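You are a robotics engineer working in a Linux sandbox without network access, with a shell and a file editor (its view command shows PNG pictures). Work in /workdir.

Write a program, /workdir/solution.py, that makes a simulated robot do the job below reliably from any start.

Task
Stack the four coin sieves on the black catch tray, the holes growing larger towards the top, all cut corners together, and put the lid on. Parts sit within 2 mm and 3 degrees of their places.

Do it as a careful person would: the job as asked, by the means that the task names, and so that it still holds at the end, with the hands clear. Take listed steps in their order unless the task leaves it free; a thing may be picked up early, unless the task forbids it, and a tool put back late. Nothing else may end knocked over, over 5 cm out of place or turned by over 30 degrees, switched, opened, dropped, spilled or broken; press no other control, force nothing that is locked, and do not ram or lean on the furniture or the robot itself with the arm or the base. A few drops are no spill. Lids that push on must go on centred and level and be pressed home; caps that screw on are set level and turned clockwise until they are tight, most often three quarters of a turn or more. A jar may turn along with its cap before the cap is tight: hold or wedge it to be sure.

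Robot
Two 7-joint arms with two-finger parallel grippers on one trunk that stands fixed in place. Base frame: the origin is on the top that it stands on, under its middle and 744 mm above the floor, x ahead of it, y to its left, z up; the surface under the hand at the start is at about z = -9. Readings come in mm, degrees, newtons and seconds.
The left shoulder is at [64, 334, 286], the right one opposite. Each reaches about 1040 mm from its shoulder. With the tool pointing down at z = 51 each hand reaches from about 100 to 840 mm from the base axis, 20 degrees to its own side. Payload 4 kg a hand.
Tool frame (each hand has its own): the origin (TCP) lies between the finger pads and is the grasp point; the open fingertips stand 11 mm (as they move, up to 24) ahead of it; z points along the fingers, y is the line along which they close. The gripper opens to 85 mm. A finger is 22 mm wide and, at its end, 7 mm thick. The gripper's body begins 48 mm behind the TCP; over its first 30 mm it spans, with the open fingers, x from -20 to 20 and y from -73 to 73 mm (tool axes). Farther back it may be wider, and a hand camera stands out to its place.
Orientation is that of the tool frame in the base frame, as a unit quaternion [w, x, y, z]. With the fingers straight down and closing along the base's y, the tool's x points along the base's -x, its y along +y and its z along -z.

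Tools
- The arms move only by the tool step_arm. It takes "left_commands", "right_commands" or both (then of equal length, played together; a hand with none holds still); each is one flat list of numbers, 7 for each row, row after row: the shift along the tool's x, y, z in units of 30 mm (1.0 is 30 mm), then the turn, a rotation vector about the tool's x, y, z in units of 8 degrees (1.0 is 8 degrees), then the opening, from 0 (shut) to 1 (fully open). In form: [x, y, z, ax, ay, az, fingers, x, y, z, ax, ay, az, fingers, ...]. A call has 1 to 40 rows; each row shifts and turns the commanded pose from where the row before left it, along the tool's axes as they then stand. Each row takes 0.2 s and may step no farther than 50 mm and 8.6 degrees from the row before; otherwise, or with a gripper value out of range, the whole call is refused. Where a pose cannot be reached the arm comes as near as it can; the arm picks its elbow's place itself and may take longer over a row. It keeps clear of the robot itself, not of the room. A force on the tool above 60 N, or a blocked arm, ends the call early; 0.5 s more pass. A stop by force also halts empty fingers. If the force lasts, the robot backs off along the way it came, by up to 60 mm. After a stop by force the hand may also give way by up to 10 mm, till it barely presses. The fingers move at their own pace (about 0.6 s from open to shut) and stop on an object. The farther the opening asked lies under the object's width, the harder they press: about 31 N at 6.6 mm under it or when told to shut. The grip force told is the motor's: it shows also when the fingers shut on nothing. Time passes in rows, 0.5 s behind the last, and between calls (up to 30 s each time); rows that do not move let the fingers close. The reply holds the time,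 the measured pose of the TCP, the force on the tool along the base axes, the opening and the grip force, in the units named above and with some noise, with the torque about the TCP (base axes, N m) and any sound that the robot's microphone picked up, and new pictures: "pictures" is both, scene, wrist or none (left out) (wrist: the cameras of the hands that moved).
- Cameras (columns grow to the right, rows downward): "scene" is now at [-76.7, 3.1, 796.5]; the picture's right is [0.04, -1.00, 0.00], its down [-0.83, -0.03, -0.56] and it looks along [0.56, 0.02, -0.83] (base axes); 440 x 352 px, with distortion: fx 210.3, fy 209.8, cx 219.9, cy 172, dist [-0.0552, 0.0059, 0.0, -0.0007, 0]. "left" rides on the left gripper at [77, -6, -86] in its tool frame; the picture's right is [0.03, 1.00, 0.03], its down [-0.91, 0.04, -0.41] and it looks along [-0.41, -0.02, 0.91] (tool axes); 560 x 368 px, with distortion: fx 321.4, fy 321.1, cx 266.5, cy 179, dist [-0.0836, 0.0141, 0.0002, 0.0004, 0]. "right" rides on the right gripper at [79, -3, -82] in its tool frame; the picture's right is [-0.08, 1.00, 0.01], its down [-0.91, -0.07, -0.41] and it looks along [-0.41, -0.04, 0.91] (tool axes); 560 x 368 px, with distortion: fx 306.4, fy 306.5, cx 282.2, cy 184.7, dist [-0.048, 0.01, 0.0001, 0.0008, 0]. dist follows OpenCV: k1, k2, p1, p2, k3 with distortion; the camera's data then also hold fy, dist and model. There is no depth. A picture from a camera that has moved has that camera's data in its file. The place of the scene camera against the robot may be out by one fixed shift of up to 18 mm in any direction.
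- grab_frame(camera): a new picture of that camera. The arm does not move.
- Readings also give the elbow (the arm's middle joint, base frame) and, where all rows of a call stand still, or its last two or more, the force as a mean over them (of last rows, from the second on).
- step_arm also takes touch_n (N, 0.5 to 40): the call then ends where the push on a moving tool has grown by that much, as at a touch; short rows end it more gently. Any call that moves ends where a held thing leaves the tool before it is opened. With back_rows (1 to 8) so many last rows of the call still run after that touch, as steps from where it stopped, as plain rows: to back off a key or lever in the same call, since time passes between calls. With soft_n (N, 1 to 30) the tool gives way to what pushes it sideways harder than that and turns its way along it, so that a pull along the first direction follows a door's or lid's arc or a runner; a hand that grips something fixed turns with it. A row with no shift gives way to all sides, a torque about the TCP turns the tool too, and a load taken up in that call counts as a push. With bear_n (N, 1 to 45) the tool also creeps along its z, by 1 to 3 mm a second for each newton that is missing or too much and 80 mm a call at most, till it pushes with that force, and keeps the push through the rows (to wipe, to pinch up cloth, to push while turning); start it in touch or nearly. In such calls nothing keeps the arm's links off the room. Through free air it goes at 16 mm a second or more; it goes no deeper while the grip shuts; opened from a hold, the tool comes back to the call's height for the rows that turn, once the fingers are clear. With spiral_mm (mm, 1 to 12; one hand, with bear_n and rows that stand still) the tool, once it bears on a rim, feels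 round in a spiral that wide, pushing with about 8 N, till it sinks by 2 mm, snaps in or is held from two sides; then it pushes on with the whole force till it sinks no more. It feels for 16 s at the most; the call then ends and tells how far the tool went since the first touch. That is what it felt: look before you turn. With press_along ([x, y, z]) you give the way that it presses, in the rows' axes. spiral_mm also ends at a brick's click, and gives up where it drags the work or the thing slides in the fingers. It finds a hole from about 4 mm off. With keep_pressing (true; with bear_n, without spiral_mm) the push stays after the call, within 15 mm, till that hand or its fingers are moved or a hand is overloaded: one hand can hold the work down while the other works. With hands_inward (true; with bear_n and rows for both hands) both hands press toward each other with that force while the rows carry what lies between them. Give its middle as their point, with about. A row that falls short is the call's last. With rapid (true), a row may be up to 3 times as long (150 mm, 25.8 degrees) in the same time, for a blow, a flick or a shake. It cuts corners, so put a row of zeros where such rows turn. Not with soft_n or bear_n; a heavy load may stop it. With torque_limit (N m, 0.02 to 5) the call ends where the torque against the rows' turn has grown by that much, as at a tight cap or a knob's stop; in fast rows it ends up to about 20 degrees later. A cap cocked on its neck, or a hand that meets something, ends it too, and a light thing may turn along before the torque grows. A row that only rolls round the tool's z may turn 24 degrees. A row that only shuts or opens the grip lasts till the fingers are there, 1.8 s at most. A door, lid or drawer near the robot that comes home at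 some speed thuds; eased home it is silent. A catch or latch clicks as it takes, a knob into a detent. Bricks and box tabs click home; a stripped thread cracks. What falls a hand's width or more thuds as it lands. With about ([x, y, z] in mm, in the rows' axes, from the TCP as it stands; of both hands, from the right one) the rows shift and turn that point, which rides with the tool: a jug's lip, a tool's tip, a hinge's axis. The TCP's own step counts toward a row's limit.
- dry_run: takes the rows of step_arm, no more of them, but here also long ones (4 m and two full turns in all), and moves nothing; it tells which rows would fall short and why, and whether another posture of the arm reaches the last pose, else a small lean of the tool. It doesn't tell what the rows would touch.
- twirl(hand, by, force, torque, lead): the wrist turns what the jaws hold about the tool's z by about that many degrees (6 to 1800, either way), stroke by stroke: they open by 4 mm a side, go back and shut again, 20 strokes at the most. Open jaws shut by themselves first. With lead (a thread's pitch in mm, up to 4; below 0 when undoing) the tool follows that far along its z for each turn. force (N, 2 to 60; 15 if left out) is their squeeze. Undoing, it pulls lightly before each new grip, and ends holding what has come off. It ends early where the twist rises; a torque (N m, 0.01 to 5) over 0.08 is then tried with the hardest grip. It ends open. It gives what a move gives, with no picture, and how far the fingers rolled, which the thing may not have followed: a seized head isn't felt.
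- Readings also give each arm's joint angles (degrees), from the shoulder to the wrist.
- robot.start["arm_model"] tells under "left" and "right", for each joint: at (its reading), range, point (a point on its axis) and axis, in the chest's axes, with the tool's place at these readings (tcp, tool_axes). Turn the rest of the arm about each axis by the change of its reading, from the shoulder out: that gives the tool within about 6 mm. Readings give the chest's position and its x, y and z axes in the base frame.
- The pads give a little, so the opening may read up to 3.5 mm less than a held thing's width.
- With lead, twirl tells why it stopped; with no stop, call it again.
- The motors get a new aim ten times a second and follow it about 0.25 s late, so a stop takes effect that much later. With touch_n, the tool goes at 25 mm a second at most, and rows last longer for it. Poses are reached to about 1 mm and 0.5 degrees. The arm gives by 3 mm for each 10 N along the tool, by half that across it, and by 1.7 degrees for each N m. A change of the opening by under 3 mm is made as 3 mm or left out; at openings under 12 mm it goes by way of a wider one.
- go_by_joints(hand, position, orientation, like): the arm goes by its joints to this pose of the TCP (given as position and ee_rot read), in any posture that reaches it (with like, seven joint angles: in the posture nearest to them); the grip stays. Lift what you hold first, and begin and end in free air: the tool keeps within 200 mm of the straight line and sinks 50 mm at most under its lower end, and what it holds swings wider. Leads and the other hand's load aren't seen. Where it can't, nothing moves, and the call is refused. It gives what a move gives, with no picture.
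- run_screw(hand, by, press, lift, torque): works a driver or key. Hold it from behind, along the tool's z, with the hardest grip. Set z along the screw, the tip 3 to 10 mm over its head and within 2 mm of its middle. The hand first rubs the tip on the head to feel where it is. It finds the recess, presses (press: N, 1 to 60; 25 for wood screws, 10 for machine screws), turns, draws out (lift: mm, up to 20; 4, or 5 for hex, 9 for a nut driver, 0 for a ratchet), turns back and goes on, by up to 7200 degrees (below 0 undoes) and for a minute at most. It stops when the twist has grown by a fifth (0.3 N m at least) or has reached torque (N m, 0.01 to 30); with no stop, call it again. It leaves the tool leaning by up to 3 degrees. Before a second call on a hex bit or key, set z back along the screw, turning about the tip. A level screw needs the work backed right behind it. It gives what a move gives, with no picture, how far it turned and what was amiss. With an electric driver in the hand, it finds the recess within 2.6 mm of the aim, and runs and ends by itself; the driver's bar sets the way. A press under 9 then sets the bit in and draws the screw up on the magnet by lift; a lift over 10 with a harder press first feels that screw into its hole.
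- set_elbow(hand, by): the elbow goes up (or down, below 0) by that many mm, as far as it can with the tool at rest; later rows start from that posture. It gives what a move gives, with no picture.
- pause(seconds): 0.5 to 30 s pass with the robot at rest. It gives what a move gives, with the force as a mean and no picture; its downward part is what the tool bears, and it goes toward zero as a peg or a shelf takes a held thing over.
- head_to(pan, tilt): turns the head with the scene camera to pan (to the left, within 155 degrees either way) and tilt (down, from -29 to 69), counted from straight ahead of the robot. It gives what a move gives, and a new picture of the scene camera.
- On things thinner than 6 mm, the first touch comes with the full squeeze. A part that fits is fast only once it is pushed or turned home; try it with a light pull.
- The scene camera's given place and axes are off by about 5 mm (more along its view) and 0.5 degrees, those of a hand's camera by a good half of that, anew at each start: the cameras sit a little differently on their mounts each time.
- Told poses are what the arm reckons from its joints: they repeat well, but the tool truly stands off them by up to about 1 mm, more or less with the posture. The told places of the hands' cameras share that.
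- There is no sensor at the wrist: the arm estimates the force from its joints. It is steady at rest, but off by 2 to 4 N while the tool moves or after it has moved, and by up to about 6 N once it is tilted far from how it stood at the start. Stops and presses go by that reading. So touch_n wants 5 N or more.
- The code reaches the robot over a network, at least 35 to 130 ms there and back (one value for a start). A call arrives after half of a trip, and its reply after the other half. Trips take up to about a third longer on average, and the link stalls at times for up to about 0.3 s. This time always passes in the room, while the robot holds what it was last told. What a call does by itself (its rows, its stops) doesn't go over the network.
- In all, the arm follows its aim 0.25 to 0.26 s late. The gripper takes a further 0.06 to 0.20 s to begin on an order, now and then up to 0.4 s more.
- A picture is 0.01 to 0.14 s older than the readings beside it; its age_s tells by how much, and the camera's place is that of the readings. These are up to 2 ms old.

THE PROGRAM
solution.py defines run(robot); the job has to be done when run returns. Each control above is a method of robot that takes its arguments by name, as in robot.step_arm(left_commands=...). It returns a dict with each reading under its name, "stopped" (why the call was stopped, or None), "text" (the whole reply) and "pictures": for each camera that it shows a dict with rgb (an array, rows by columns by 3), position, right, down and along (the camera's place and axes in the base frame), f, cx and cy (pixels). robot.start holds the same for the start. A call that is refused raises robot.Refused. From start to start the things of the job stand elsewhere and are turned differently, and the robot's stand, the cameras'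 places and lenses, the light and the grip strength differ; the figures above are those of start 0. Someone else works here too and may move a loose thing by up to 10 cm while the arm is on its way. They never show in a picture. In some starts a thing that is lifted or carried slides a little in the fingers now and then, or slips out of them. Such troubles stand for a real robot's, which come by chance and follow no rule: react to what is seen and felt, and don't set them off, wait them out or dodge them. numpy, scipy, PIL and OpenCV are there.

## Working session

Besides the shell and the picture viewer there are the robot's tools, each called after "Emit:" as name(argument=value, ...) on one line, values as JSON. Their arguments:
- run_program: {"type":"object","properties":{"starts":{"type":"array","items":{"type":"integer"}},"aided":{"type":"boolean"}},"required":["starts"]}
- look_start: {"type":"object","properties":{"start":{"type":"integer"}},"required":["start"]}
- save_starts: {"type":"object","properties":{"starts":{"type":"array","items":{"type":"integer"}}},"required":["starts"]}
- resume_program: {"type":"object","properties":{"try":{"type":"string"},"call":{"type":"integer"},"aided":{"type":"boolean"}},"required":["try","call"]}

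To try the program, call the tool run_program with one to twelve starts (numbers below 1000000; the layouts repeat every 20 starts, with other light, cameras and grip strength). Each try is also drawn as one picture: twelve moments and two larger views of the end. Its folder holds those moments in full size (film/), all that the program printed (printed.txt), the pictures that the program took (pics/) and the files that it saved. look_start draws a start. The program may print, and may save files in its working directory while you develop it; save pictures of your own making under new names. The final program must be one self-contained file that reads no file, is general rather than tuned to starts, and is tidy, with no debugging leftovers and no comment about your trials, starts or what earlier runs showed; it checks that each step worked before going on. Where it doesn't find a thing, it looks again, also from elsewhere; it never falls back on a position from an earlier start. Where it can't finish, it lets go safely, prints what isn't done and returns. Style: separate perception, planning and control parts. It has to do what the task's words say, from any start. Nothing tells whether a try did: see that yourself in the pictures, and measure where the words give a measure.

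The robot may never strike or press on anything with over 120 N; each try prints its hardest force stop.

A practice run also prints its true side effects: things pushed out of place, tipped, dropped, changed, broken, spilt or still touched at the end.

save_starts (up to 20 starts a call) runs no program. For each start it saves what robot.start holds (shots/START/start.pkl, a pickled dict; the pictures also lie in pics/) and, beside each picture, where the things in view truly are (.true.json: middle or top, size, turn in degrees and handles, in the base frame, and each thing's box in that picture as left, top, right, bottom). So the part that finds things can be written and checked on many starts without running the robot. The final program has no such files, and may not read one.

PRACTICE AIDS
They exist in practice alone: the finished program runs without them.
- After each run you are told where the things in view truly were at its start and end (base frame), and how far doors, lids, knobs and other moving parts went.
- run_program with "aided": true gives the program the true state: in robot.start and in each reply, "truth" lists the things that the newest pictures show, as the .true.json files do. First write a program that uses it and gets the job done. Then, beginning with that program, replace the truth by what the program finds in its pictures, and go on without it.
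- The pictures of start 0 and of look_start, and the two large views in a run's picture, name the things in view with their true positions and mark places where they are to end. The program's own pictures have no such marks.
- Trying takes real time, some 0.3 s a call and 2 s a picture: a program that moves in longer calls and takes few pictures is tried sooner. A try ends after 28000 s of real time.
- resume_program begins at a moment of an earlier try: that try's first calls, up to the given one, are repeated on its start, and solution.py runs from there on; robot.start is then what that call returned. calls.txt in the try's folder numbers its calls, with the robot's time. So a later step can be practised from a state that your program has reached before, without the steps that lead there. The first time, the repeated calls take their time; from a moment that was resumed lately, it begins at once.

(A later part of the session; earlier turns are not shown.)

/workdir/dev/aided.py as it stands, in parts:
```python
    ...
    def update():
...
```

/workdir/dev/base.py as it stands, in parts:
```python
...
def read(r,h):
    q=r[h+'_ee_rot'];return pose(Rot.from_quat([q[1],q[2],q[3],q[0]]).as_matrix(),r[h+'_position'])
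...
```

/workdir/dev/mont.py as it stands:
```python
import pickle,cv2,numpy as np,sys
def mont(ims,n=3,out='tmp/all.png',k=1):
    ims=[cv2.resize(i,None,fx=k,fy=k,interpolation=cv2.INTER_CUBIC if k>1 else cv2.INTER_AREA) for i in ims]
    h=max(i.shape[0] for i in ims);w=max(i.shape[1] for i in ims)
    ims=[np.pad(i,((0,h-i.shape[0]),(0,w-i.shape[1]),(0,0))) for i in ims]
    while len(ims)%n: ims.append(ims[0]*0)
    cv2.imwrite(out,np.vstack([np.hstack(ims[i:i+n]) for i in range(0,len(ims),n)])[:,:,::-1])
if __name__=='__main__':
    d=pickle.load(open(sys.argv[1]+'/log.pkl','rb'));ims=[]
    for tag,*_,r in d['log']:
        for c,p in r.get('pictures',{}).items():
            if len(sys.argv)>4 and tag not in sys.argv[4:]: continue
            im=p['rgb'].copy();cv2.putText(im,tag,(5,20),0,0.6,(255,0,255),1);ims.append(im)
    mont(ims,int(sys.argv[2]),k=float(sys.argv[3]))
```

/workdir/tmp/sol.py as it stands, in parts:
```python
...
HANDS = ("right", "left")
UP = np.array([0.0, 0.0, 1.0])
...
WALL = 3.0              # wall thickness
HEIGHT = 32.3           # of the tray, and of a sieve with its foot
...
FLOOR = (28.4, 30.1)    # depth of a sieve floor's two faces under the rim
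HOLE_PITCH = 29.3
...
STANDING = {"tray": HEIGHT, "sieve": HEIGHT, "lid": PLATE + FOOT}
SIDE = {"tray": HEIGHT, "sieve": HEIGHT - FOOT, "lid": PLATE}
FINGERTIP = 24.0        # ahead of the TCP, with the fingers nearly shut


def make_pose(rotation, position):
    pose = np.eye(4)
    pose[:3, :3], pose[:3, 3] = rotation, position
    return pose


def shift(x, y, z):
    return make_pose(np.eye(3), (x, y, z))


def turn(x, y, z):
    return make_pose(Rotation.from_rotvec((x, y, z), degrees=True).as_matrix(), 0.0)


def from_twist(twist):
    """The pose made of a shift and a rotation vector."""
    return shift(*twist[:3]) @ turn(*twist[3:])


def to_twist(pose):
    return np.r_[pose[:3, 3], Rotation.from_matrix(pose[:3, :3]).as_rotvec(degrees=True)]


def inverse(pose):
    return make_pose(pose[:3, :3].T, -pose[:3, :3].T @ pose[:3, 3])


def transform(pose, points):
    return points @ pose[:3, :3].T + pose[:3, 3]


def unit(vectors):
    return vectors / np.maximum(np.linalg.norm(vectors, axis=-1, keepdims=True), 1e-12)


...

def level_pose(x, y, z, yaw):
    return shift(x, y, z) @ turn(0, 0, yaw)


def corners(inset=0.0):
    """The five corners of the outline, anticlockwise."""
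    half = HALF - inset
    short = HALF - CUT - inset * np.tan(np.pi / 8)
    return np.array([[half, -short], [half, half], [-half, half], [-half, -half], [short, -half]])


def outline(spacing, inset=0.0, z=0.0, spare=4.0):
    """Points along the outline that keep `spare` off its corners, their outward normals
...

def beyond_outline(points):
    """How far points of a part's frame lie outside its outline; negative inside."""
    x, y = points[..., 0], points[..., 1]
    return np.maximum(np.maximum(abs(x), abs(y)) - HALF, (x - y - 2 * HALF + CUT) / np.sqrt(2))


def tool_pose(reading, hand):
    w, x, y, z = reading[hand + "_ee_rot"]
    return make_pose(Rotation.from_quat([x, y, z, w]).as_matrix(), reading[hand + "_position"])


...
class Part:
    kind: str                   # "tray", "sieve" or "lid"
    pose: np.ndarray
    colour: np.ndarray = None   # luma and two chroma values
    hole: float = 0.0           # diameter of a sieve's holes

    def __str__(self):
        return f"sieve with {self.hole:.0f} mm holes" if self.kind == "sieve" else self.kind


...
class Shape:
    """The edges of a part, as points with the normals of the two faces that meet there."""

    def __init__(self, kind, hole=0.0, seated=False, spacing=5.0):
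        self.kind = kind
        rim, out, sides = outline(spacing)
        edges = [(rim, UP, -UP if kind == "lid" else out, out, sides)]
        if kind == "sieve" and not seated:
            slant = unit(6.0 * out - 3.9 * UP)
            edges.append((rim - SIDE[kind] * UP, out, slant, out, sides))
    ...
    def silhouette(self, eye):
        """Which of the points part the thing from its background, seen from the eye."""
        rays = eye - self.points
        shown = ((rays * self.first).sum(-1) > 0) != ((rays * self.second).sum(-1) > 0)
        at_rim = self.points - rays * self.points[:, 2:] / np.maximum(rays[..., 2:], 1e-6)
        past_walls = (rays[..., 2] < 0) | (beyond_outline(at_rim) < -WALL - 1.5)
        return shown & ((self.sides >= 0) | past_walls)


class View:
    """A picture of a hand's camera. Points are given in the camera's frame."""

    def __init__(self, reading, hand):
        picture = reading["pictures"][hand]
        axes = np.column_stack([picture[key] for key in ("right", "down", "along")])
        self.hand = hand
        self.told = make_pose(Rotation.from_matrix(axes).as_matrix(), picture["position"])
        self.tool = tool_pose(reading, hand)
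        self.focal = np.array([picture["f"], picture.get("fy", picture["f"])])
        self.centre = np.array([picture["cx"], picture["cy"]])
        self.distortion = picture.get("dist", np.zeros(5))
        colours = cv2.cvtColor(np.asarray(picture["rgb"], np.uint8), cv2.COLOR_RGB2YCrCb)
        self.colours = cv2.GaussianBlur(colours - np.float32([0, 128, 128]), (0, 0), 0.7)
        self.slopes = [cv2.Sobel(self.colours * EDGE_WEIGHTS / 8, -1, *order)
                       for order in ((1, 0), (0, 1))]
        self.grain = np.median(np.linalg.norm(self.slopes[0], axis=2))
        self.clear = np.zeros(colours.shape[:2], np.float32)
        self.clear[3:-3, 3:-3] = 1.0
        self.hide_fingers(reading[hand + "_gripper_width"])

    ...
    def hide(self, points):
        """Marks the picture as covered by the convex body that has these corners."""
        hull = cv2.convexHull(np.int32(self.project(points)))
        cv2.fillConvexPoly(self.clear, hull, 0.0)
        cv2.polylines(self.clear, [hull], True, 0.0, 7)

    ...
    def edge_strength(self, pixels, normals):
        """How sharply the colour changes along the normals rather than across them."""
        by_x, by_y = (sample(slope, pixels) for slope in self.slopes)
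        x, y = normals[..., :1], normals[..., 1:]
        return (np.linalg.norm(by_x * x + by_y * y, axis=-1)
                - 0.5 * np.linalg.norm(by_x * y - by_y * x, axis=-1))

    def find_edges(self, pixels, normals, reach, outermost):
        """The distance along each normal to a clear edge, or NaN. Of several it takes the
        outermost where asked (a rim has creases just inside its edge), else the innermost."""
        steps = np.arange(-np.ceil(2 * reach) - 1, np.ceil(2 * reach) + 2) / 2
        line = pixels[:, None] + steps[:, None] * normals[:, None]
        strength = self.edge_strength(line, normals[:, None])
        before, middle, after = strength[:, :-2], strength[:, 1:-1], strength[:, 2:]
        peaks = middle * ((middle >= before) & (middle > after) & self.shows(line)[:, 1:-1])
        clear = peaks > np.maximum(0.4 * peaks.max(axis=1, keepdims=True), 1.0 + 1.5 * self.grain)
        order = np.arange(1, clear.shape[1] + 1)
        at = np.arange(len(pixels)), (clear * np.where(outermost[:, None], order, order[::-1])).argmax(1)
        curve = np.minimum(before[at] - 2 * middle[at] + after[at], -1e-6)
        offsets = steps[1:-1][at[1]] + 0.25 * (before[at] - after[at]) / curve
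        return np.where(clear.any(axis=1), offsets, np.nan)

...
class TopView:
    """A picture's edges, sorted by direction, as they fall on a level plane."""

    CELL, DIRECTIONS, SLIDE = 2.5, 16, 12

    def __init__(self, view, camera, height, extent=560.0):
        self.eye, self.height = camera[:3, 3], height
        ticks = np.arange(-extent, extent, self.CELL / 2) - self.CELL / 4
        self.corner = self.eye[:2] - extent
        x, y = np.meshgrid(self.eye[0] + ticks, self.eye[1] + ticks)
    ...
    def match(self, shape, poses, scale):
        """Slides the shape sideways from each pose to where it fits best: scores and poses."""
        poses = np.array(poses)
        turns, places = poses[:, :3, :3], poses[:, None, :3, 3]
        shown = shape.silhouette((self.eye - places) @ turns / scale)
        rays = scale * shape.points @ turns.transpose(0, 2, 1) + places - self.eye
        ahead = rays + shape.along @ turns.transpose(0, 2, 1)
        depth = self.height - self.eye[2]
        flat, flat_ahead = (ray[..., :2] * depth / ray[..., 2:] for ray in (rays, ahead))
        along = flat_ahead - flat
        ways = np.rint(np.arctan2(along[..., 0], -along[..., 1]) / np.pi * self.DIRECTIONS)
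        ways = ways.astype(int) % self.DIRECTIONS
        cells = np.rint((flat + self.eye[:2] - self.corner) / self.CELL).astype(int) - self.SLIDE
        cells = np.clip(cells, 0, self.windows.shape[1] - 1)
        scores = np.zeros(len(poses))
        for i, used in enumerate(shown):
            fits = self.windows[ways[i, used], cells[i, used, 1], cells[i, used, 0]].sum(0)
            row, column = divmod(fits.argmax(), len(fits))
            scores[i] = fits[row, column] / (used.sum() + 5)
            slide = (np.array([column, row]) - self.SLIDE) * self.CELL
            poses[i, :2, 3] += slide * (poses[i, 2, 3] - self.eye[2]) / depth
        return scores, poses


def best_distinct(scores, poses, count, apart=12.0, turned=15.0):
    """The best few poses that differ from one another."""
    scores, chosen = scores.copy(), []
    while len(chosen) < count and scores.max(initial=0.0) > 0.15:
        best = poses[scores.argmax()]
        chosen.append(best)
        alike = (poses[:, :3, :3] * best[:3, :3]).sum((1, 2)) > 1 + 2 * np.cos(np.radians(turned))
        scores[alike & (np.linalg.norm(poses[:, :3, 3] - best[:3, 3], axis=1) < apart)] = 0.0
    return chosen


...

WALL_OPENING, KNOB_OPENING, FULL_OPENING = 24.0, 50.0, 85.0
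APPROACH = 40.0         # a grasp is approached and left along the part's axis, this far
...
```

View /workdir/tmp/all.png

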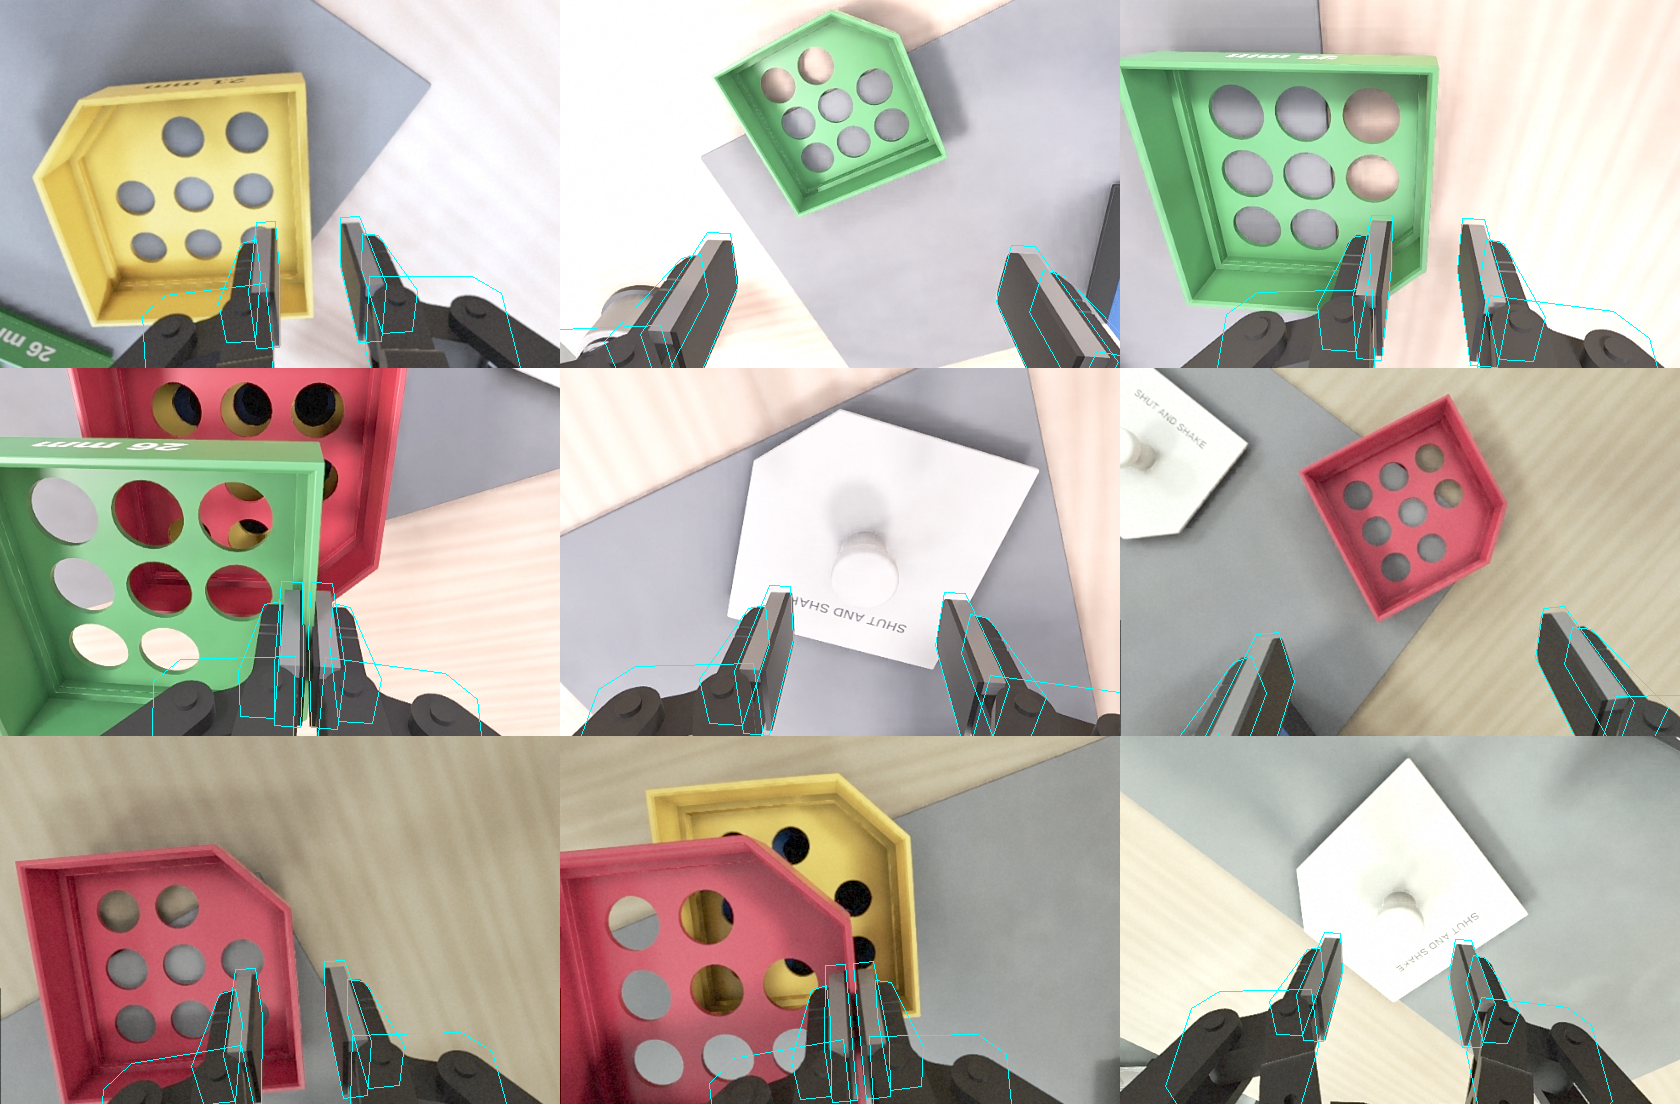

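```bash
cd /workdir && mkdir -p old && cp -r src old/src1 && cat > src/b_see.py <<'EOF'

# ======================================================================================
# Perception
# ======================================================================================

EDGE_WEIGHTS = np.float32([1.0, 2.5, 2.5])     # cameras blur chroma more than luma
HOLE_CENTRES = HOLE_PITCH * np.array([(x, y, 0) for x in (-1, 0, 1) for y in (-1, 0, 1)
                                      if (x, y) != (1, -1)])
QUARTER_TURNS = [turn(0, 0, yaw) for yaw in (0, 90, 180, 270)]
PAD_EDGES = np.array([[(-10.8, 42.5, -14.0), (-10.6, 42.5, 7.0)],      # of an open finger
                      [(-7.0, 42.5, 10.6), (8.0, 42.5, 10.3)],
                      [(10.5, 44.0, 8.0), (10.9, 44.0, -22.0)]])
FINGER_BODIES = [(11, [(0, 0), (7, 0), (7, -38), (0, -38)]),           # half width, profile
                 (8, [(7, -7), (12, -9), (17, -42), (7, -42)]),
                 (12, [(0, -40), (31, -44), (50, -64), (0, -64)])]

# How far a fit may stray from its start: shifts and turns in the part's frame.
ANYHOW = (10.0, 10.0, 15.0, 8.0, 8.0, 8.0)
LYING_AS_BEFORE = (10.0, 10.0, 1.0, 0.3, 0.3, 8.0)


def sample(image, pixels):
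    grid = np.asarray(pixels, np.float32).reshape(-1, pixels.shape[-2], 2)
    values = cv2.remap(image, grid, None, cv2.INTER_LINEAR, borderMode=cv2.BORDER_REPLICATE)
    return values.reshape(pixels.shape[:-1] + image.shape[2:])


def circle(count):
    angles = np.arange(count) * 2 * np.pi / count
    return np.c_[np.cos(angles), np.sin(angles), np.zeros(count)]


def normals_to(directions):
    return unit(directions[..., ::-1] * (1, -1))


class Shape:
    """The edges of a part, as points with the normals of the two faces that meet there."""

    def __init__(self, kind, scale, hole=0.0, seated=False, spacing=5.0):
        self.kind, self.scale = kind, scale
        rim, out, sides = outline(spacing)
        edges = [(rim, UP, -UP if kind == "lid" else out, out, sides)]
        if kind == "sieve" and not seated:
            slant = unit(6.0 * out - 3.9 * UP)
            edges.append((rim - SIDE[kind] * UP, out, slant, out, sides))
            edges.append((rim * 0.93 - (HEIGHT - 0.8) * UP, slant, -UP, out, sides))
        elif kind != "lid":
            edges.append((rim - SIDE[kind] * UP, out, -UP, out, sides))
        ring = circle(int(70 / spacing))
        for centre, (depth, face) in product(HOLE_CENTRES if hole else [], zip(FLOOR, (UP, -UP))):
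            edges.append((centre + ring * hole / 2 - depth * UP, face, -ring, -ring, -1))
        self.proportions, self.first, self.second, out = (
            np.vstack([np.broadcast_to(edge[i], edge[0].shape) for edge in edges])
            for i in range(4))
        self.points = self.proportions * scale
        self.sides = np.concatenate([np.broadcast_to(edge[4], len(edge[0])) for edge in edges])
        self.along = np.cross(UP, out)
        self.outward = out if kind == "lid" else unit(self.first + self.second)

    def silhouette(self, eye):
        """Which of the points part the thing from its background, seen from the eye."""
        rays = eye / self.scale - self.proportions
        shown = ((rays * self.first).sum(-1) > 0) != ((rays * self.second).sum(-1) > 0)
        at_rim = self.proportions - rays * self.proportions[:, 2:] / np.maximum(rays[..., 2:], 1e-6)
        past_walls = (rays[..., 2] < 0) | (beyond_outline(at_rim) < -WALL - 1.5)
        return shown & ((self.sides >= 0) | past_walls)


class View:
    """A picture of a hand's camera."""

    def __init__(self, reading, hand):
        picture = reading["pictures"][hand]
        axes = np.column_stack([picture[key] for key in ("right", "down", "along")])
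        self.camera = make_pose(Rotation.from_matrix(axes).as_matrix(), picture["position"])
        self.tool = tool_pose(reading, hand)
        self.focal = np.array([picture["f"], picture.get("fy", picture["f"])])
        self.centre = np.array([picture["cx"], picture["cy"]])
        self.distortion = picture.get("dist", np.zeros(5))
        colours = cv2.cvtColor(np.asarray(picture["rgb"], np.uint8), cv2.COLOR_RGB2YCrCb)
        self.colours = cv2.GaussianBlur(colours - np.float32([0, 128, 128]), (0, 0), 0.7)
        self.slopes = [cv2.Sobel(self.colours * EDGE_WEIGHTS / 8, -1, *order)
                       for order in ((1, 0), (0, 1))]
        self.grain = np.median(np.linalg.norm(self.slopes[0], axis=2))
        self.clear = np.zeros(colours.shape[:2], np.float32)
        self.clear[3:-3, 3:-3] = 1.0

    @property
    def eye(self):
        return self.camera[:3, 3]

    def project(self, points):
        points = transform(inverse(self.camera), points)
        depth = np.maximum(points[..., 2], 1.0)
        x, y = np.clip(points[..., 0] / depth, -3, 3), np.clip(points[..., 1] / depth, -3, 3)
        k1, k2, p1, p2, k3 = self.distortion
        r2 = np.minimum(x * x + y * y, 2.0)
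        radial = 1 + r2 * (k1 + r2 * (k2 + r2 * k3))
        bent = np.stack([x * radial + 2 * p1 * x * y + p2 * (r2 + 2 * x * x),
                         y * radial + 2 * p2 * x * y + p1 * (r2 + 2 * y * y)], axis=-1)
        return bent * self.focal + self.centre

    def shows(self, pixels):
        return sample(self.clear, pixels) > 0.99

    def hide(self, points):
        """Marks the picture as covered by the convex body that has these corners."""
        hull = cv2.convexHull(np.int32(self.project(points)))
        cv2.fillConvexPoly(self.clear, hull, 0.0)
        cv2.polylines(self.clear, [hull], True, 0.0, 7)

    def hide_fingers(self, width):
        tip = np.array([0.0, width / 2, np.sqrt(57.0 ** 2 - (width / 2 - 5.0) ** 2) - 33.0])
        for (half, profile), side in product(FINGER_BODIES, (1, -1)):
            body = np.array([(x, y, z) for x in (-half, half) for y, z in profile])
            self.hide(transform(self.tool, (tip + body) * (1, side, 1)))

    def edge_strength(self, pixels, normals):
        """How sharply the colour changes along the normals rather than across them."""
        by_x, by_y = (sample(slope, pixels) for slope in self.slopes)
        x, y = normals[..., :1], normals[..., 1:]
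        return (np.linalg.norm(by_x * x + by_y * y, axis=-1)
                - 0.5 * np.linalg.norm(by_x * y - by_y * x, axis=-1))

    def find_edges(self, pixels, normals, reach, outermost):
        """The distance along each normal to a clear edge, or NaN. Of several it takes the
        outermost where asked (a rim has creases just inside its edge), else the innermost."""
        steps = np.arange(-np.ceil(2 * reach) - 1, np.ceil(2 * reach) + 2) / 2
        line = pixels[:, None] + steps[:, None] * normals[:, None]
        strength = self.edge_strength(line, normals[:, None])
        before, middle, after = strength[:, :-2], strength[:, 1:-1], strength[:, 2:]
        peaks = middle * ((middle >= before) & (middle > after) & self.shows(line)[:, 1:-1])
        clear = peaks > np.maximum(0.4 * peaks.max(axis=1, keepdims=True), 1.0 + 1.5 * self.grain)
        order = np.arange(1, clear.shape[1] + 1)
        chosen = (clear * np.where(outermost[:, None], order, order[::-1])).argmax(axis=1)
        at = np.arange(len(pixels)), chosen
        curve = np.minimum(before[at] - 2 * middle[at] + after[at], -1e-6)
        offsets = steps[1:-1][chosen] + 0.25 * (before[at] - after[at]) / curve
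        return np.where(clear.any(axis=1), offsets, np.nan)


class Camera:
    """A hand's camera. Its told place is off by some millimetres; the dark pads of the
    open fingers, which it always has in view, tell by how much."""

    def __init__(self, reading, hand):
        self.hand, self.offsets = hand, []
        self.mount = None
        self.focal = self.view(reading).focal[0]

    def view(self, reading):
        view, width = View(reading, self.hand), reading[self.hand + "_gripper_width"]
        if width > FULL_OPENING - 1.0:
            self.offsets.append(self.offset_from_pads(view))
        if self.offsets:
            view.camera = view.camera @ shift(*np.median(self.offsets, axis=0))
        self.mount = inverse(view.tool) @ view.camera
        view.hide_fingers(width)
        return view

    @staticmethod
    def offset_from_pads(view):
        ends = transform(view.tool, np.vstack([PAD_EDGES, PAD_EDGES[:, ::-1] * (1, -1, 1)]))
        points = np.linspace(ends[:, 0], ends[:, 1], 10).reshape(-1, 3)
        normals = np.tile(normals_to(view.project(ends[:, 1]) - view.project(ends[:, 0])), (10, 1))
        brightness = np.log(view.colours[..., 0] + 20.0)
        grid = np.array(list(product(range(-7, 8), repeat=3))) * (1, 1, 2)
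        best = np.zeros(3)
        for step in (1.5, 0.5, 0.15):
            offsets = best + step * grid
            pixels = view.project(points - (offsets @ view.camera[:3, :3].T)[:, None])
            outside, inside = (sample(brightness, pixels + side * (1 + 2.5 * step) * normals)
                               for side in (1, -1))
            best = offsets[np.tanh(2 * (outside - inside)).sum(axis=1).argmax()]
        return best


class TopView:
    """A picture's edges, sorted by direction, as they fall on a level plane."""

    CELL, DIRECTIONS, SLIDE = 2.5, 16, 12

    def __init__(self, view, height):
        self.eye, self.height = view.eye, height
        above = max(self.eye[2] - height, 50.0)
        extent = self.CELL * np.ceil((1.3 * above + 100.0) / self.CELL)
        ticks = np.arange(-extent, extent, self.CELL / 2) - self.CELL / 4
        self.corner = self.eye[:2] - extent
        x, y = np.meshgrid(self.eye[0] + ticks, self.eye[1] + ticks)
        pixels = view.project(np.dstack([x, y, np.full_like(x, height)]))
        blur = 0.25 * self.CELL * view.focal[0] / above
        colours = sample(cv2.GaussianBlur(view.colours, (0, 0), blur), pixels) * EDGE_WEIGHTS
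        by_x, by_y = (cv2.Sobel(colours / 8, -1, *order) for order in ((1, 0), (0, 1)))
        shown = view.shows(pixels)
        weight = shown / ((by_x ** 2 + by_y ** 2).sum(2) + 60.0)
        straight, slanted = (
            cv2.resize(cv2.GaussianBlur(layer.sum(2) * weight, (0, 0), 1.3), None, fx=0.5, fy=0.5)
            for layer in (by_x ** 2 - by_y ** 2, 2 * by_x * by_y))
        edges = np.float32([2 * (straight * c + slanted * s) - np.hypot(straight, slanted)
                            for c, s, _ in circle(self.DIRECTIONS)]).clip(min=0)
        size = 2 * self.SLIDE + 1
        self.windows = np.lib.stride_tricks.sliding_window_view(edges, (size, size), (1, 2))
        spaced = np.s_[::4 * self.SLIDE, ::4 * self.SLIDE]
        self.places = np.dstack([x, y])[spaced][shown[spaced]]    # sliding covers the rest

    def match(self, shape, poses):
        """Slides the shape sideways from each pose to where it fits best: scores and poses."""
        poses = np.array(poses).reshape(-1, 4, 4)
        scores = np.zeros(len(poses))
        for first in range(0, len(poses), 1000):
            self.match_batch(shape, poses[first:first + 1000], scores[first:first + 1000])
        return scores, poses

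    def match_batch(self, shape, poses, scores):
        turns, places = poses[:, :3, :3], poses[:, None, :3, 3]
        shown = shape.silhouette((self.eye - places) @ turns)
        rays = shape.points @ turns.transpose(0, 2, 1) + places - self.eye
        ahead = rays + shape.along @ turns.transpose(0, 2, 1)
        depth = self.height - self.eye[2]
        flat, flat_ahead = (ray[..., :2] * depth / ray[..., 2:] for ray in (rays, ahead))
        along = flat_ahead - flat
        ways = np.rint(np.arctan2(along[..., 0], -along[..., 1]) / np.pi * self.DIRECTIONS)
        ways = ways.astype(int) % self.DIRECTIONS
        cells = np.rint((flat + self.eye[:2] - self.corner) / self.CELL).astype(int) - self.SLIDE
        cells = np.clip(cells, 0, self.windows.shape[1] - 1)
        for i, used in enumerate(shown):
            fits = self.windows[ways[i, used], cells[i, used, 1], cells[i, used, 0]].sum(0)
            row, column = divmod(fits.argmax(), len(fits))
            scores[i] = fits[row, column] / (used.sum() + 5)
            slide = (np.array([column, row]) - self.SLIDE) * self.CELL
            poses[i, :2, 3] += slide * (poses[i, 2, 3] - self.eye[2]) / depth


def best_distinct(scores, poses, count, apart=8.0, turned=10.0, least=0.05):
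    """The best few poses that differ from one another."""
    scores, chosen = scores.copy(), []
    while len(chosen) < count and scores.max(initial=0.0) > least:
        best = poses[scores.argmax()]
        chosen.append(best)
        alike = (poses[:, :3, :3] * best[:3, :3]).sum((1, 2)) > 1 + 2 * np.cos(np.radians(turned))
        scores[alike & (np.linalg.norm(poses[:, :3, 3] - best[:3, 3], axis=1) < apart)] = 0.0
    return chosen


@dataclass
class Sighting:
    pose: np.ndarray
    eye: np.ndarray
    matched: float = 0.0    # share of the edge points in view that lie on an edge
    in_view: float = 0.0    # share of the edge points that are in view
    sides: int = 0          # sides of the outline that were found

    @property
    def merit(self):
        return max(self.matched - 0.3, 0.0) * np.sqrt(self.in_view)


def best_of(sightings):
    return max(sightings, key=lambda sighting: sighting.merit, default=None)


NUDGES = [from_twist(0.01 * axis) for axis in np.eye(6)]


def fit_shape(view, shape, start, leeway=ANYHOW):
    """Draws a shape onto the edges in the picture, searching ever less far for them.
    A seventh unknown takes up the amount by which blur makes the part look fatter."""
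    stiffness = np.diag(1 / np.array([*leeway, 0.3]) ** 2)
    pose, fatter = start, 0.0
    for reach in (5.0, 4.0, 2.5, 1.0, 0.7):
        chosen = np.flatnonzero(shape.silhouette(transform(inverse(pose), view.eye)))
        shown = view.shows(view.project(transform(pose, shape.points)))[chosen]
        chosen = chosen[shown]
        if len(chosen) < 15:
            return Sighting(start, view.eye)
        points, sides = shape.points[chosen], shape.sides[chosen]
        pixels = view.project(transform(pose, points))
        along, outward = (view.project(transform(pose, points + 0.1 * way[chosen])) - pixels
                          for way in (shape.along, shape.outward))
        normals = normals_to(along)
        normals *= np.sign((normals * outward).sum(1, keepdims=True))
        span = np.clip(reach * view.focal[0] / np.linalg.norm(pose[:3, 3] - view.eye), 1.5, 20.0)
        offsets = view.find_edges(pixels, normals, span, (sides >= 0) & (shape.kind != "lid"))
        found = np.isfinite(offsets)
        offsets = np.nan_to_num(offsets) - fatter
        moves = [(view.project(transform(pose @ nudge, points)) - pixels) * 100 for nudge in NUDGES]
        slopes = np.c_[(moves * normals).sum(2).T, np.ones(len(points))]
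        pull = stiffness @ np.r_[to_twist(inverse(start) @ pose), fatter]
        step = np.zeros(7)
        for tolerance in np.geomspace(span, 0.7, 6):
            weighted = slopes.T * found / (1 + ((offsets - slopes @ step) / tolerance) ** 2) ** 2
            step = np.linalg.solve(weighted @ slopes / 2 + stiffness, weighted @ offsets / 2 - pull)
        pose, fatter = pose @ from_twist(step[:6]), fatter + step[6]
    hits = found * np.clip(1.5 - abs(offsets - slopes @ step), 0.0, 1.0)
    whole = sum(hits[sides == side].sum() > max(3, (sides == side).sum() / 2) for side in range(5))
    return Sighting(pose, view.eye, hits.mean(), shown.mean(), whole)


def measure_holes(view, pose, scale):
    """The diameter (at scale 1) of the holes of a sieve at this pose, or 0 if none show."""
    radii = np.arange(5.0, 14.5, 0.1)
    spokes = np.tile(circle(24), (len(HOLE_CENTRES), 1))
    centres = np.repeat(HOLE_CENTRES, 24, axis=0)
    eye = transform(inverse(pose), view.eye) / scale
    centres[:, 2] = np.where(((eye - centres) * spokes).sum(1) > 0, -FLOOR[0], -FLOOR[1])
    rays = centres[:, None] + radii[:, None] * spokes[:, None]
    pixels = view.project(transform(pose, rays * scale))
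    pixels = pixels[view.shows(pixels).all(axis=1)]
    if len(pixels) < 48:
        return 0.0
    strength = view.edge_strength(pixels, unit(pixels[:, -1:] - pixels[:, :1]))
    best = ndimage.gaussian_filter1d(strength.mean(axis=0), 3.0).argmax()
    return 2 * radii[best] if np.median(strength[:, best]) > 2.0 + 2 * view.grain else 0.0


def tint(colours):
    """Colours in terms that hardly change with the light."""
    luma = colours[..., :1] + 20.0
    return np.concatenate([0.3 * np.log(luma / 100.0), colours[..., 1:] / luma], axis=-1)


def measure_tint(view, pose, scale):
    """The tint of the part at this pose."""
    points = np.vstack([outline(6.0, inset)[0] for inset in (2, 5, 8, 11)]) * scale
    pixels = view.project(transform(pose, points))
    colours = sample(view.colours, pixels)[view.shows(pixels)]
    return tint(np.median(colours, axis=0)) if len(colours) else np.full(3, np.inf)


def spot_parts(view, scale, ground):
    """The parts that lie in an overview picture, each with its sighting."""
    top = TopView(view, ground + HEIGHT / 2)
    matches = []
    for kind in ("tray", "lid"):
        starts = [level_pose(*place, ground + STANDING[kind] + rise, yaw)
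                  for place, rise, yaw in product(top.places, (-10, 10), range(0, 90, 6))]
        matches.append(top.match(Shape(kind, scale, spacing=12.0), starts))
    scores, poses = map(np.concatenate, zip(*matches))
    for pose in best_distinct(scores, poses, 8, apart=80.0, turned=120.0, least=0.15):
        fits = {kind: best_of(fit_shape(view, Shape(kind, scale), pose @ quarter)
                              for quarter in QUARTER_TURNS) for kind in STANDING}
        hole = measure_holes(view, fits["sieve"].pose, scale)
        shade = measure_tint(view, fits["sieve"].pose, scale)
        kind = "sieve" if hole else "tray" if shade[0] < 0 else "lid"
        sighting = fit_shape(view, Shape(kind, scale, hole), fits[kind].pose)
        plain = np.linalg.norm(shade[1:]) < 0.14
        if sighting.matched > 0.6 and sighting.sides >= 4 and bool(hole) != plain:
            yield Part(kind, sighting.pose, shade, hole), sighting


def find_straight_edge(views, point):
    """The clearest long straight edge on the surface near a point, as its normal and its
    offset from the point along that normal; None if there is none."""
    normals, offsets = circle(360)[:180], np.arange(-90.0, 91.0, 3.0)
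    along = np.cross(UP, normals)[:, None, None] * np.linspace(-280, 280, 57)[:, None]
    lines = point + normals[:, None, None] * offsets[:, None, None] + along
    contrast, count = 0.0, 20.0
    for view in views:
        pixels = view.project(lines)
        shown = view.shows(pixels)
        shown = shown[:, 2:] & shown[:, :-2]
        colours = sample(view.colours, pixels) * EDGE_WEIGHTS
        change = colours[:, 2:] - colours[:, :-2]
        change /= np.linalg.norm(change, axis=-1, keepdims=True) + 15.0
        contrast += (change * shown[..., None]).sum(axis=2)
        count += shown.sum(axis=2)
    contrast = np.linalg.norm(contrast, axis=-1) / count
    i, j = np.unravel_index(contrast.argmax(), contrast.shape)
    return (normals[i], offsets[j + 1], contrast[i, j]) if contrast[i, j] > 0.25 else None
EOF
python3 - <<'EOF'
import re
p='/workdir/src/a_common.py';s=open(p).read()
s=s.replace('''FINGERTIP = 24.0        # ahead of the TCP, with the fingers nearly shut
''','''FINGERTIP = 24.0        # ahead of the TCP, with the fingers nearly shut
FULL_OPENING = 85.0
''')
s=s.replace('''    colour: np.ndarray = None   # luma and two chroma values
    hole: float = 0.0           # diameter of a sieve's holes
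''','''    tint: np.ndarray            # lightness and two chroma values
    hole: float                 # diameter of a sieve's holes, at scale 1
''')
s=s.replace('''def level_pose(x, y, z, yaw):
    return shift(x, y, z) @ turn(0, 0, yaw)
''','''def level_pose(x, y, z, yaw):
    c, s = np.cos(np.radians(yaw)), np.sin(np.radians(yaw))
    return np.array([[c, -s, 0, x], [s, c, 0, y], [0, 0, 1, z], [0, 0, 0, 1]])
''')
s=s.replace('''def beyond_outline(''','''def body_corners(kind, scale):
    return np.array([(x, y, z) for x, y in corners() for z in (0.0, -SIDE[kind])]) * scale


def beyond_outline(''')
open(p,'w').write(s)
p='/workdir/src/c_plan.py';s=open(p).read()
s=s.replace("WALL_OPENING, KNOB_OPENING, FULL_OPENING = 24.0, 50.0, 85.0","WALL_OPENING, KNOB_OPENING = 24.0, 50.0")
open(p,'w').write('\n\n'+s)
EOF
cat > dev/lib.py <<'EOF'
import sys,glob,pickle,time,os
os.environ['OMP_NUM_THREADS']='1';os.environ['OPENBLAS_NUM_THREADS']='1'
sys.path.insert(0,'/workdir/dev');sys.path.insert(0,'/workdir/tmp')
open('/workdir/tmp/sol.py','w').write(''.join(open(f).read() for f in sorted(glob.glob('/workdir/src/*.py'))))
from sol import *
import sol
from mont import mont
from collections import defaultdict
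np.set_printoptions(precision=2,suppress=True,linewidth=200)
HOLES={'blue':16.9,'yellow':19.6,'red':21.6,'green':24.7}
def kind(n): return {'catch':'tray','sorter':'lid'}.get(n,'sieve')
def truths(r):
    out={}
    for x in r.get('truth') or []:
        n=x['name'].split()[0]
        if n in HOLES or n in('catch','sorter'):
            s=x['size'][0]/110
            out[n]=(level_pose(*x['centre'],x['yaw'])@shift(0,0,(16.15 if n!='sorter' else -6.8)*s),s,x['tilt'])
    return out
def load(run): return pickle.load(open(run+'/log.pkl','rb'))
def views(run,fast=True):
    d=load(run);cams={h:Camera(d['start'],h) for h in HANDS}
    if fast:
        for c in cams.values(): c.offset_from_pads=lambda v,c=c:c.offsets[0]
    for i,(tag,*_,r) in enumerate(d['log']):
        for h in r.get('pictures') or {}:
            if h!='scene':
                v=cams[h].view(r);v.rgb=r['pictures'][h]['rgb'];v.hand=h
                yield i+1,tag,r,v
def draw(v,items,k=1,text='',mask=True,gamma=1):
    im=(255*(v.rgb/255.)**gamma).astype(np.uint8)
    if mask: im[v.clear==0]=im[v.clear==0]//2+np.uint8([60,0,60])
    im=cv2.resize(im,None,fx=k,fy=k,interpolation=cv2.INTER_CUBIC)
    for sh,p in items:
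        for a in v.project(transform(p,sh.points[sh.silhouette(transform(inverse(p),v.eye))])): cv2.circle(im,tuple(int(round((z+.5)*k-.5)) for z in a),1,(0,255,255),-1)
    cv2.putText(im,text,(5,15),0,.5,(255,0,255),1);return im
EOF
cat > tmp/t6.py <<'EOF'
import sys;sys.path.insert(0,'dev')
from lib import *
for run in sorted(glob.glob('runs/00[56]_*')):
    d=load(run);tr=truths(d['start']);out=[];vs=[];t0=time.time()
    for i,tag,r,v in views(run):
        if tag!='survey': break
        tr.update(truths(r));found=list(spot_parts(v,1.0,0.0));vs.append(v)
        for p,s in found:
            n=min(tr,key=lambda n:np.linalg.norm((tr[n][0]-p.pose)[:2,3]));e=to_twist(inverse(tr[n][0])@p.pose)
            bad=np.linalg.norm(e[:2])>15 or abs(e[5])>5 or kind(n)!=p.kind
            out.append('%s%s %.2f/%.2f/%d%s'%('BAD ' if bad else '',n[:2],s.matched,s.in_view,s.sides,' h%.1f c%.2f'%(p.hole,np.linalg.norm(p.tint[1:])) if p.hole else ' %.2f c%.2f'%(p.tint[0],np.linalg.norm(p.tint[1:]))))
            v.hide(transform(p.pose,body_corners(p.kind,1.05)))
    if not vs: continue
    print(run[5:],' | '.join(sorted(out)),'%.1fs'%(time.time()-t0));t0=time.time()
    pad=[x for x in d['start']['truth'] if 'pad' in x['name']][0];P=level_pose(*pad['centre'],pad['yaw'])
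    print('     margin %.0f'%(pad['size'][1]/2-abs((inverse(P)@tr['catch'][0])[1,3])),find_straight_edge(vs,np.r_[tr['catch'][0][:2,3],pad['foot_top_z'][1]]),'%.1fs'%(time.time()-t0))
EOF
python3 tmp/t6.py
```

```text
005_start1 bl 0.96/0.86/5 h16.8 c0.36 | ca 0.98/1.00/5 -0.25 c0.03 | ca 1.00/0.83/5 -0.15 c0.03 | gr 0.65/1.00/5 h23.6 c0.21 | re 0.98/1.00/5 h21.6 c0.56 | so 1.00/1.00/5 0.30 c0.00 | ye 0.94/1.00/4 h19.2 c0.27 | ye 1.00/1.00/5 h19.0 c0.32 2.8s
     margin 2 (array([0.05, 1.  , 0.  ]), np.float64(0.0), np.float64(0.5853107089088077)) 0.2s
005_start14 bl 0.97/1.00/5 h16.6 c0.37 | bl 1.00/0.93/5 h16.6 c0.41 | ca 0.81/1.00/4 -0.21 c0.02 | ca 0.89/0.65/4 -0.22 c0.02 | gr 0.85/0.72/5 h23.0 c0.25 | re 1.00/0.89/4 h21.2 c0.61 | so 1.00/1.00/5 0.30 c0.01 | ye 1.00/1.00/5 h19.4 c0.36 2.7s
     margin 9 (array([-0.05,  1.  ,  0.  ]), np.float64(-9.0), np.float64(0.46858494370071974)) 0.2s
006_start10 bl 0.90/1.00/4 h16.2 c0.35 | ca 0.99/1.00/5 -0.18 c0.02 | ca 1.00/1.00/5 -0.27 c0.02 | gr 0.93/1.00/5 h24.8 c0.26 | re 0.97/0.95/5 h21.2 c0.62 | so 1.00/1.00/5 0.30 c0.01 | ye 0.98/1.00/5 h19.2 c0.31 | ye 1.00/1.00/5 h19.0 c0.33 2.9s
     margin 39 (array([0.07, 1.  , 0.  ]), np.float64(-36.0), np.float64(0.402573823928833)) 0.2s
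006_start11 BAD gr 0.78/1.00/4 h23.6 c0.23 | bl 1.00/1.00/5 h16.4 c0.42 | ca 0.96/1.00/5 -0.27 c0.03 | gr 0.95/0.66/5 h24.6 c0.23 | re 0.99/1.00/5 h21.4 c0.66 | so 1.00/1.00/5 0.26 c0.03 | ye 0.99/1.00/5 h19.4 c0.29 2.7s
     margin 46 (array([-0.09,  1.  ,  0.  ]), np.float64(48.0), np.float64(0.35944974990118117)) 0.2s
006_start12 BAD re 0.61/0.83/4 0.07 c0.08 | BAD re 0.90/0.85/5 h18.2 c0.65 | bl 0.99/1.00/5 h16.2 c0.41 | ca 1.00/0.53/4 -0.19 c0.04 | ca 1.00/1.00/5 -0.25 c0.06 | gr 0.95/1.00/5 h24.6 c0.20 | re 1.00/1.00/5 h21.4 c0.67 | so 1.00/0.74/5 0.26 c0.05 | so 1.00/1.00/5 0.27 c0.05 | ye 1.00/1.00/5 h19.4 c0.31 3.1s
     margin 22 (array([-0.21,  0.98,  0.  ]), np.float64(24.0), np.float64(0.46901717840456497)) 0.2s
006_start2 bl 0.93/1.00/4 h16.4 c0.36 | ca 0.83/1.00/4 -0.25 c0.04 | gr 0.68/0.86/4 h21.8 c0.16 | re 0.98/1.00/5 h21.4 c0.55 | so 1.00/0.98/5 0.29 c0.04 | so 1.00/1.00/5 0.25 c0.05 | ye 1.00/1.00/5 h18.6 c0.29 3.2s
     margin -11 (array([0.21, 0.98, 0.  ]), np.float64(-9.0), np.float64(0.4308927766569368)) 0.2s
006_start3 bl 0.89/1.00/4 h16.8 c0.47 | bl 0.98/0.91/4 h16.8 c0.44 | ca 0.83/1.00/5 -0.21 c0.03 | ca 1.00/0.92/5 -0.18 c0.02 | gr 0.89/1.00/4 h24.6 c0.28 | re 1.00/1.00/5 h21.2 c0.76 | so 1.00/1.00/5 0.29 c0.04 | ye 1.00/1.00/5 h19.4 c0.36 2.9s
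     margin 100 None 0.2s
006_start4 bl 0.93/1.00/4 h15.6 c0.37 | ca 0.92/0.80/5 -0.20 c0.02 | gr 0.93/1.00/5 h23.8 c0.21 | gr 0.95/0.84/4 h23.8 c0.14 | re 1.00/0.95/5 h20.8 c0.52 | so 1.00/1.00/5 0.30 c0.00 | ye 0.99/0.93/4 h18.8 c0.25 3.0s
     margin 53 (array([-0.12,  0.99,  0.  ]), np.float64(51.0), np.float64(0.3484997969407302)) 0.2s
006_start5 BAD so 0.98/0.93/5 0.30 c0.00 | bl 0.92/0.95/5 h16.6 c0.37 | ca 0.94/1.00/4 -0.16 c0.01 | gr 0.73/1.00/4 h24.0 c0.17 | re 0.95/0.86/4 h21.6 c0.28 | re 1.00/1.00/5 h21.0 c0.49 | ye 1.00/1.00/5 h19.0 c0.26 2.8s
     margin 94 None 0.2s
006_start6 bl 1.00/1.00/5 h16.2 c0.43 | ca 0.80/1.00/5 -0.22 c0.03 | gr 0.88/0.85/4 h24.6 c0.17 | re 0.97/1.00/5 h21.2 c0.62 | so 1.00/0.74/4 0.30 c0.01 | so 1.00/0.85/5 0.28 c0.01 | ye 1.00/1.00/5 h18.8 c0.28 2.6s
     margin 64 (array([0.07, 1.  , 0.  ]), np.float64(63.0), np.float64(0.5341015551463667)) 0.2s
006_start7 BAD ca 0.73/0.81/4 -0.08 c0.02 | bl 0.89/1.00/4 h16.2 c0.37 | bl 0.99/0.77/5 h16.2 c0.37 | ca 0.91/1.00/5 -0.28 c0.02 | re 1.00/1.00/5 h21.2 c0.57 | so 1.00/1.00/5 0.28 c0.01 | so 1.00/1.00/5 0.30 c0.01 | ye 0.99/0.94/5 h19.4 c0.29 | ye 1.00/1.00/5 h19.0 c0.30 2.7s
     margin 22 (array([-0.09,  1.  ,  0.  ]), np.float64(21.0), np.float64(0.38569948077201843)) 0.2s
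006_start8 bl 1.00/1.00/5 h15.6 c0.35 | ca 1.00/0.52/4 -0.13 c0.02 | ca 1.00/1.00/5 -0.25 c0.02 | re 1.00/1.00/5 h21.2 c0.55 | so 1.00/0.78/4 0.30 c0.01 | so 1.00/0.85/5 0.30 c0.00 | ye 1.00/1.00/5 h19.0 c0.29 2.5s
     margin -3 (array([0.12, 0.99, 0.  ]), np.float64(-3.0), np.float64(0.586866955424464)) 0.1s
006_start9 bl 0.98/0.99/5 h16.8 c0.50 | ca 0.91/1.00/5 -0.19 c0.03 | gr 0.98/1.00/5 h24.4 c0.25 | re 0.97/0.77/4 h21.8 c0.31 | re 1.00/1.00/5 h21.2 c0.67 | so 1.00/1.00/5 0.30 c0.00 | ye 1.00/1.00/5 h19.4 c0.33 2.4s
     margin 81 (array([0.05, 1.  , 0.  ]), np.float64(-81.0), np.float64(0.6474826232246731)) 0.2s
```

```bash
cd /workdir && cat > tmp/t7.py <<'EOF'
import sys;sys.path.insert(0,'dev')
from lib import *
ims=[]
def crop(v,items,T,k,text,size=420):
    im=draw(v,items,k,'',False);c=v.project(T[:3,3][None])[0]*k
    x=int(np.clip(c[0]-size/2,0,im.shape[1]-size));y=int(np.clip(c[1]-size/2,0,im.shape[0]-size));im=im[y:y+size,x:x+size].copy();cv2.putText(im,text,(5,15),0,.5,(255,0,255),1);return im
for run,n in(('005_start1','green'),('006_start11','green'),('006_start12','red'),('006_start2','green'),('006_start5','sorter'),('006_start5','green'),('006_start7','green'),('006_start8','green')):
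    for i,tag,r,v in views('runs/'+run):
        if tag!='survey': break
        tr=truths(r)
        if n not in tr: continue
        T=tr[n][0]
        f=[(p,s) for p,s in spot_parts(v,1.0,0.0) if np.linalg.norm((p.pose-T)[:2,3])<90]
        if f or v.shows(v.project(transform(T,outline(5)[0]))).mean()>.8:
            ims.append(crop(v,[(Shape(p.kind,1,p.hole),p.pose) for p,s in f],T,3,run+' '+' '.join('%s %.2f'%(p.kind,s.matched) for p,s in f)))
mont(ims,4)
EOF
python3 tmp/t7.py
```

```text
(no output)
```

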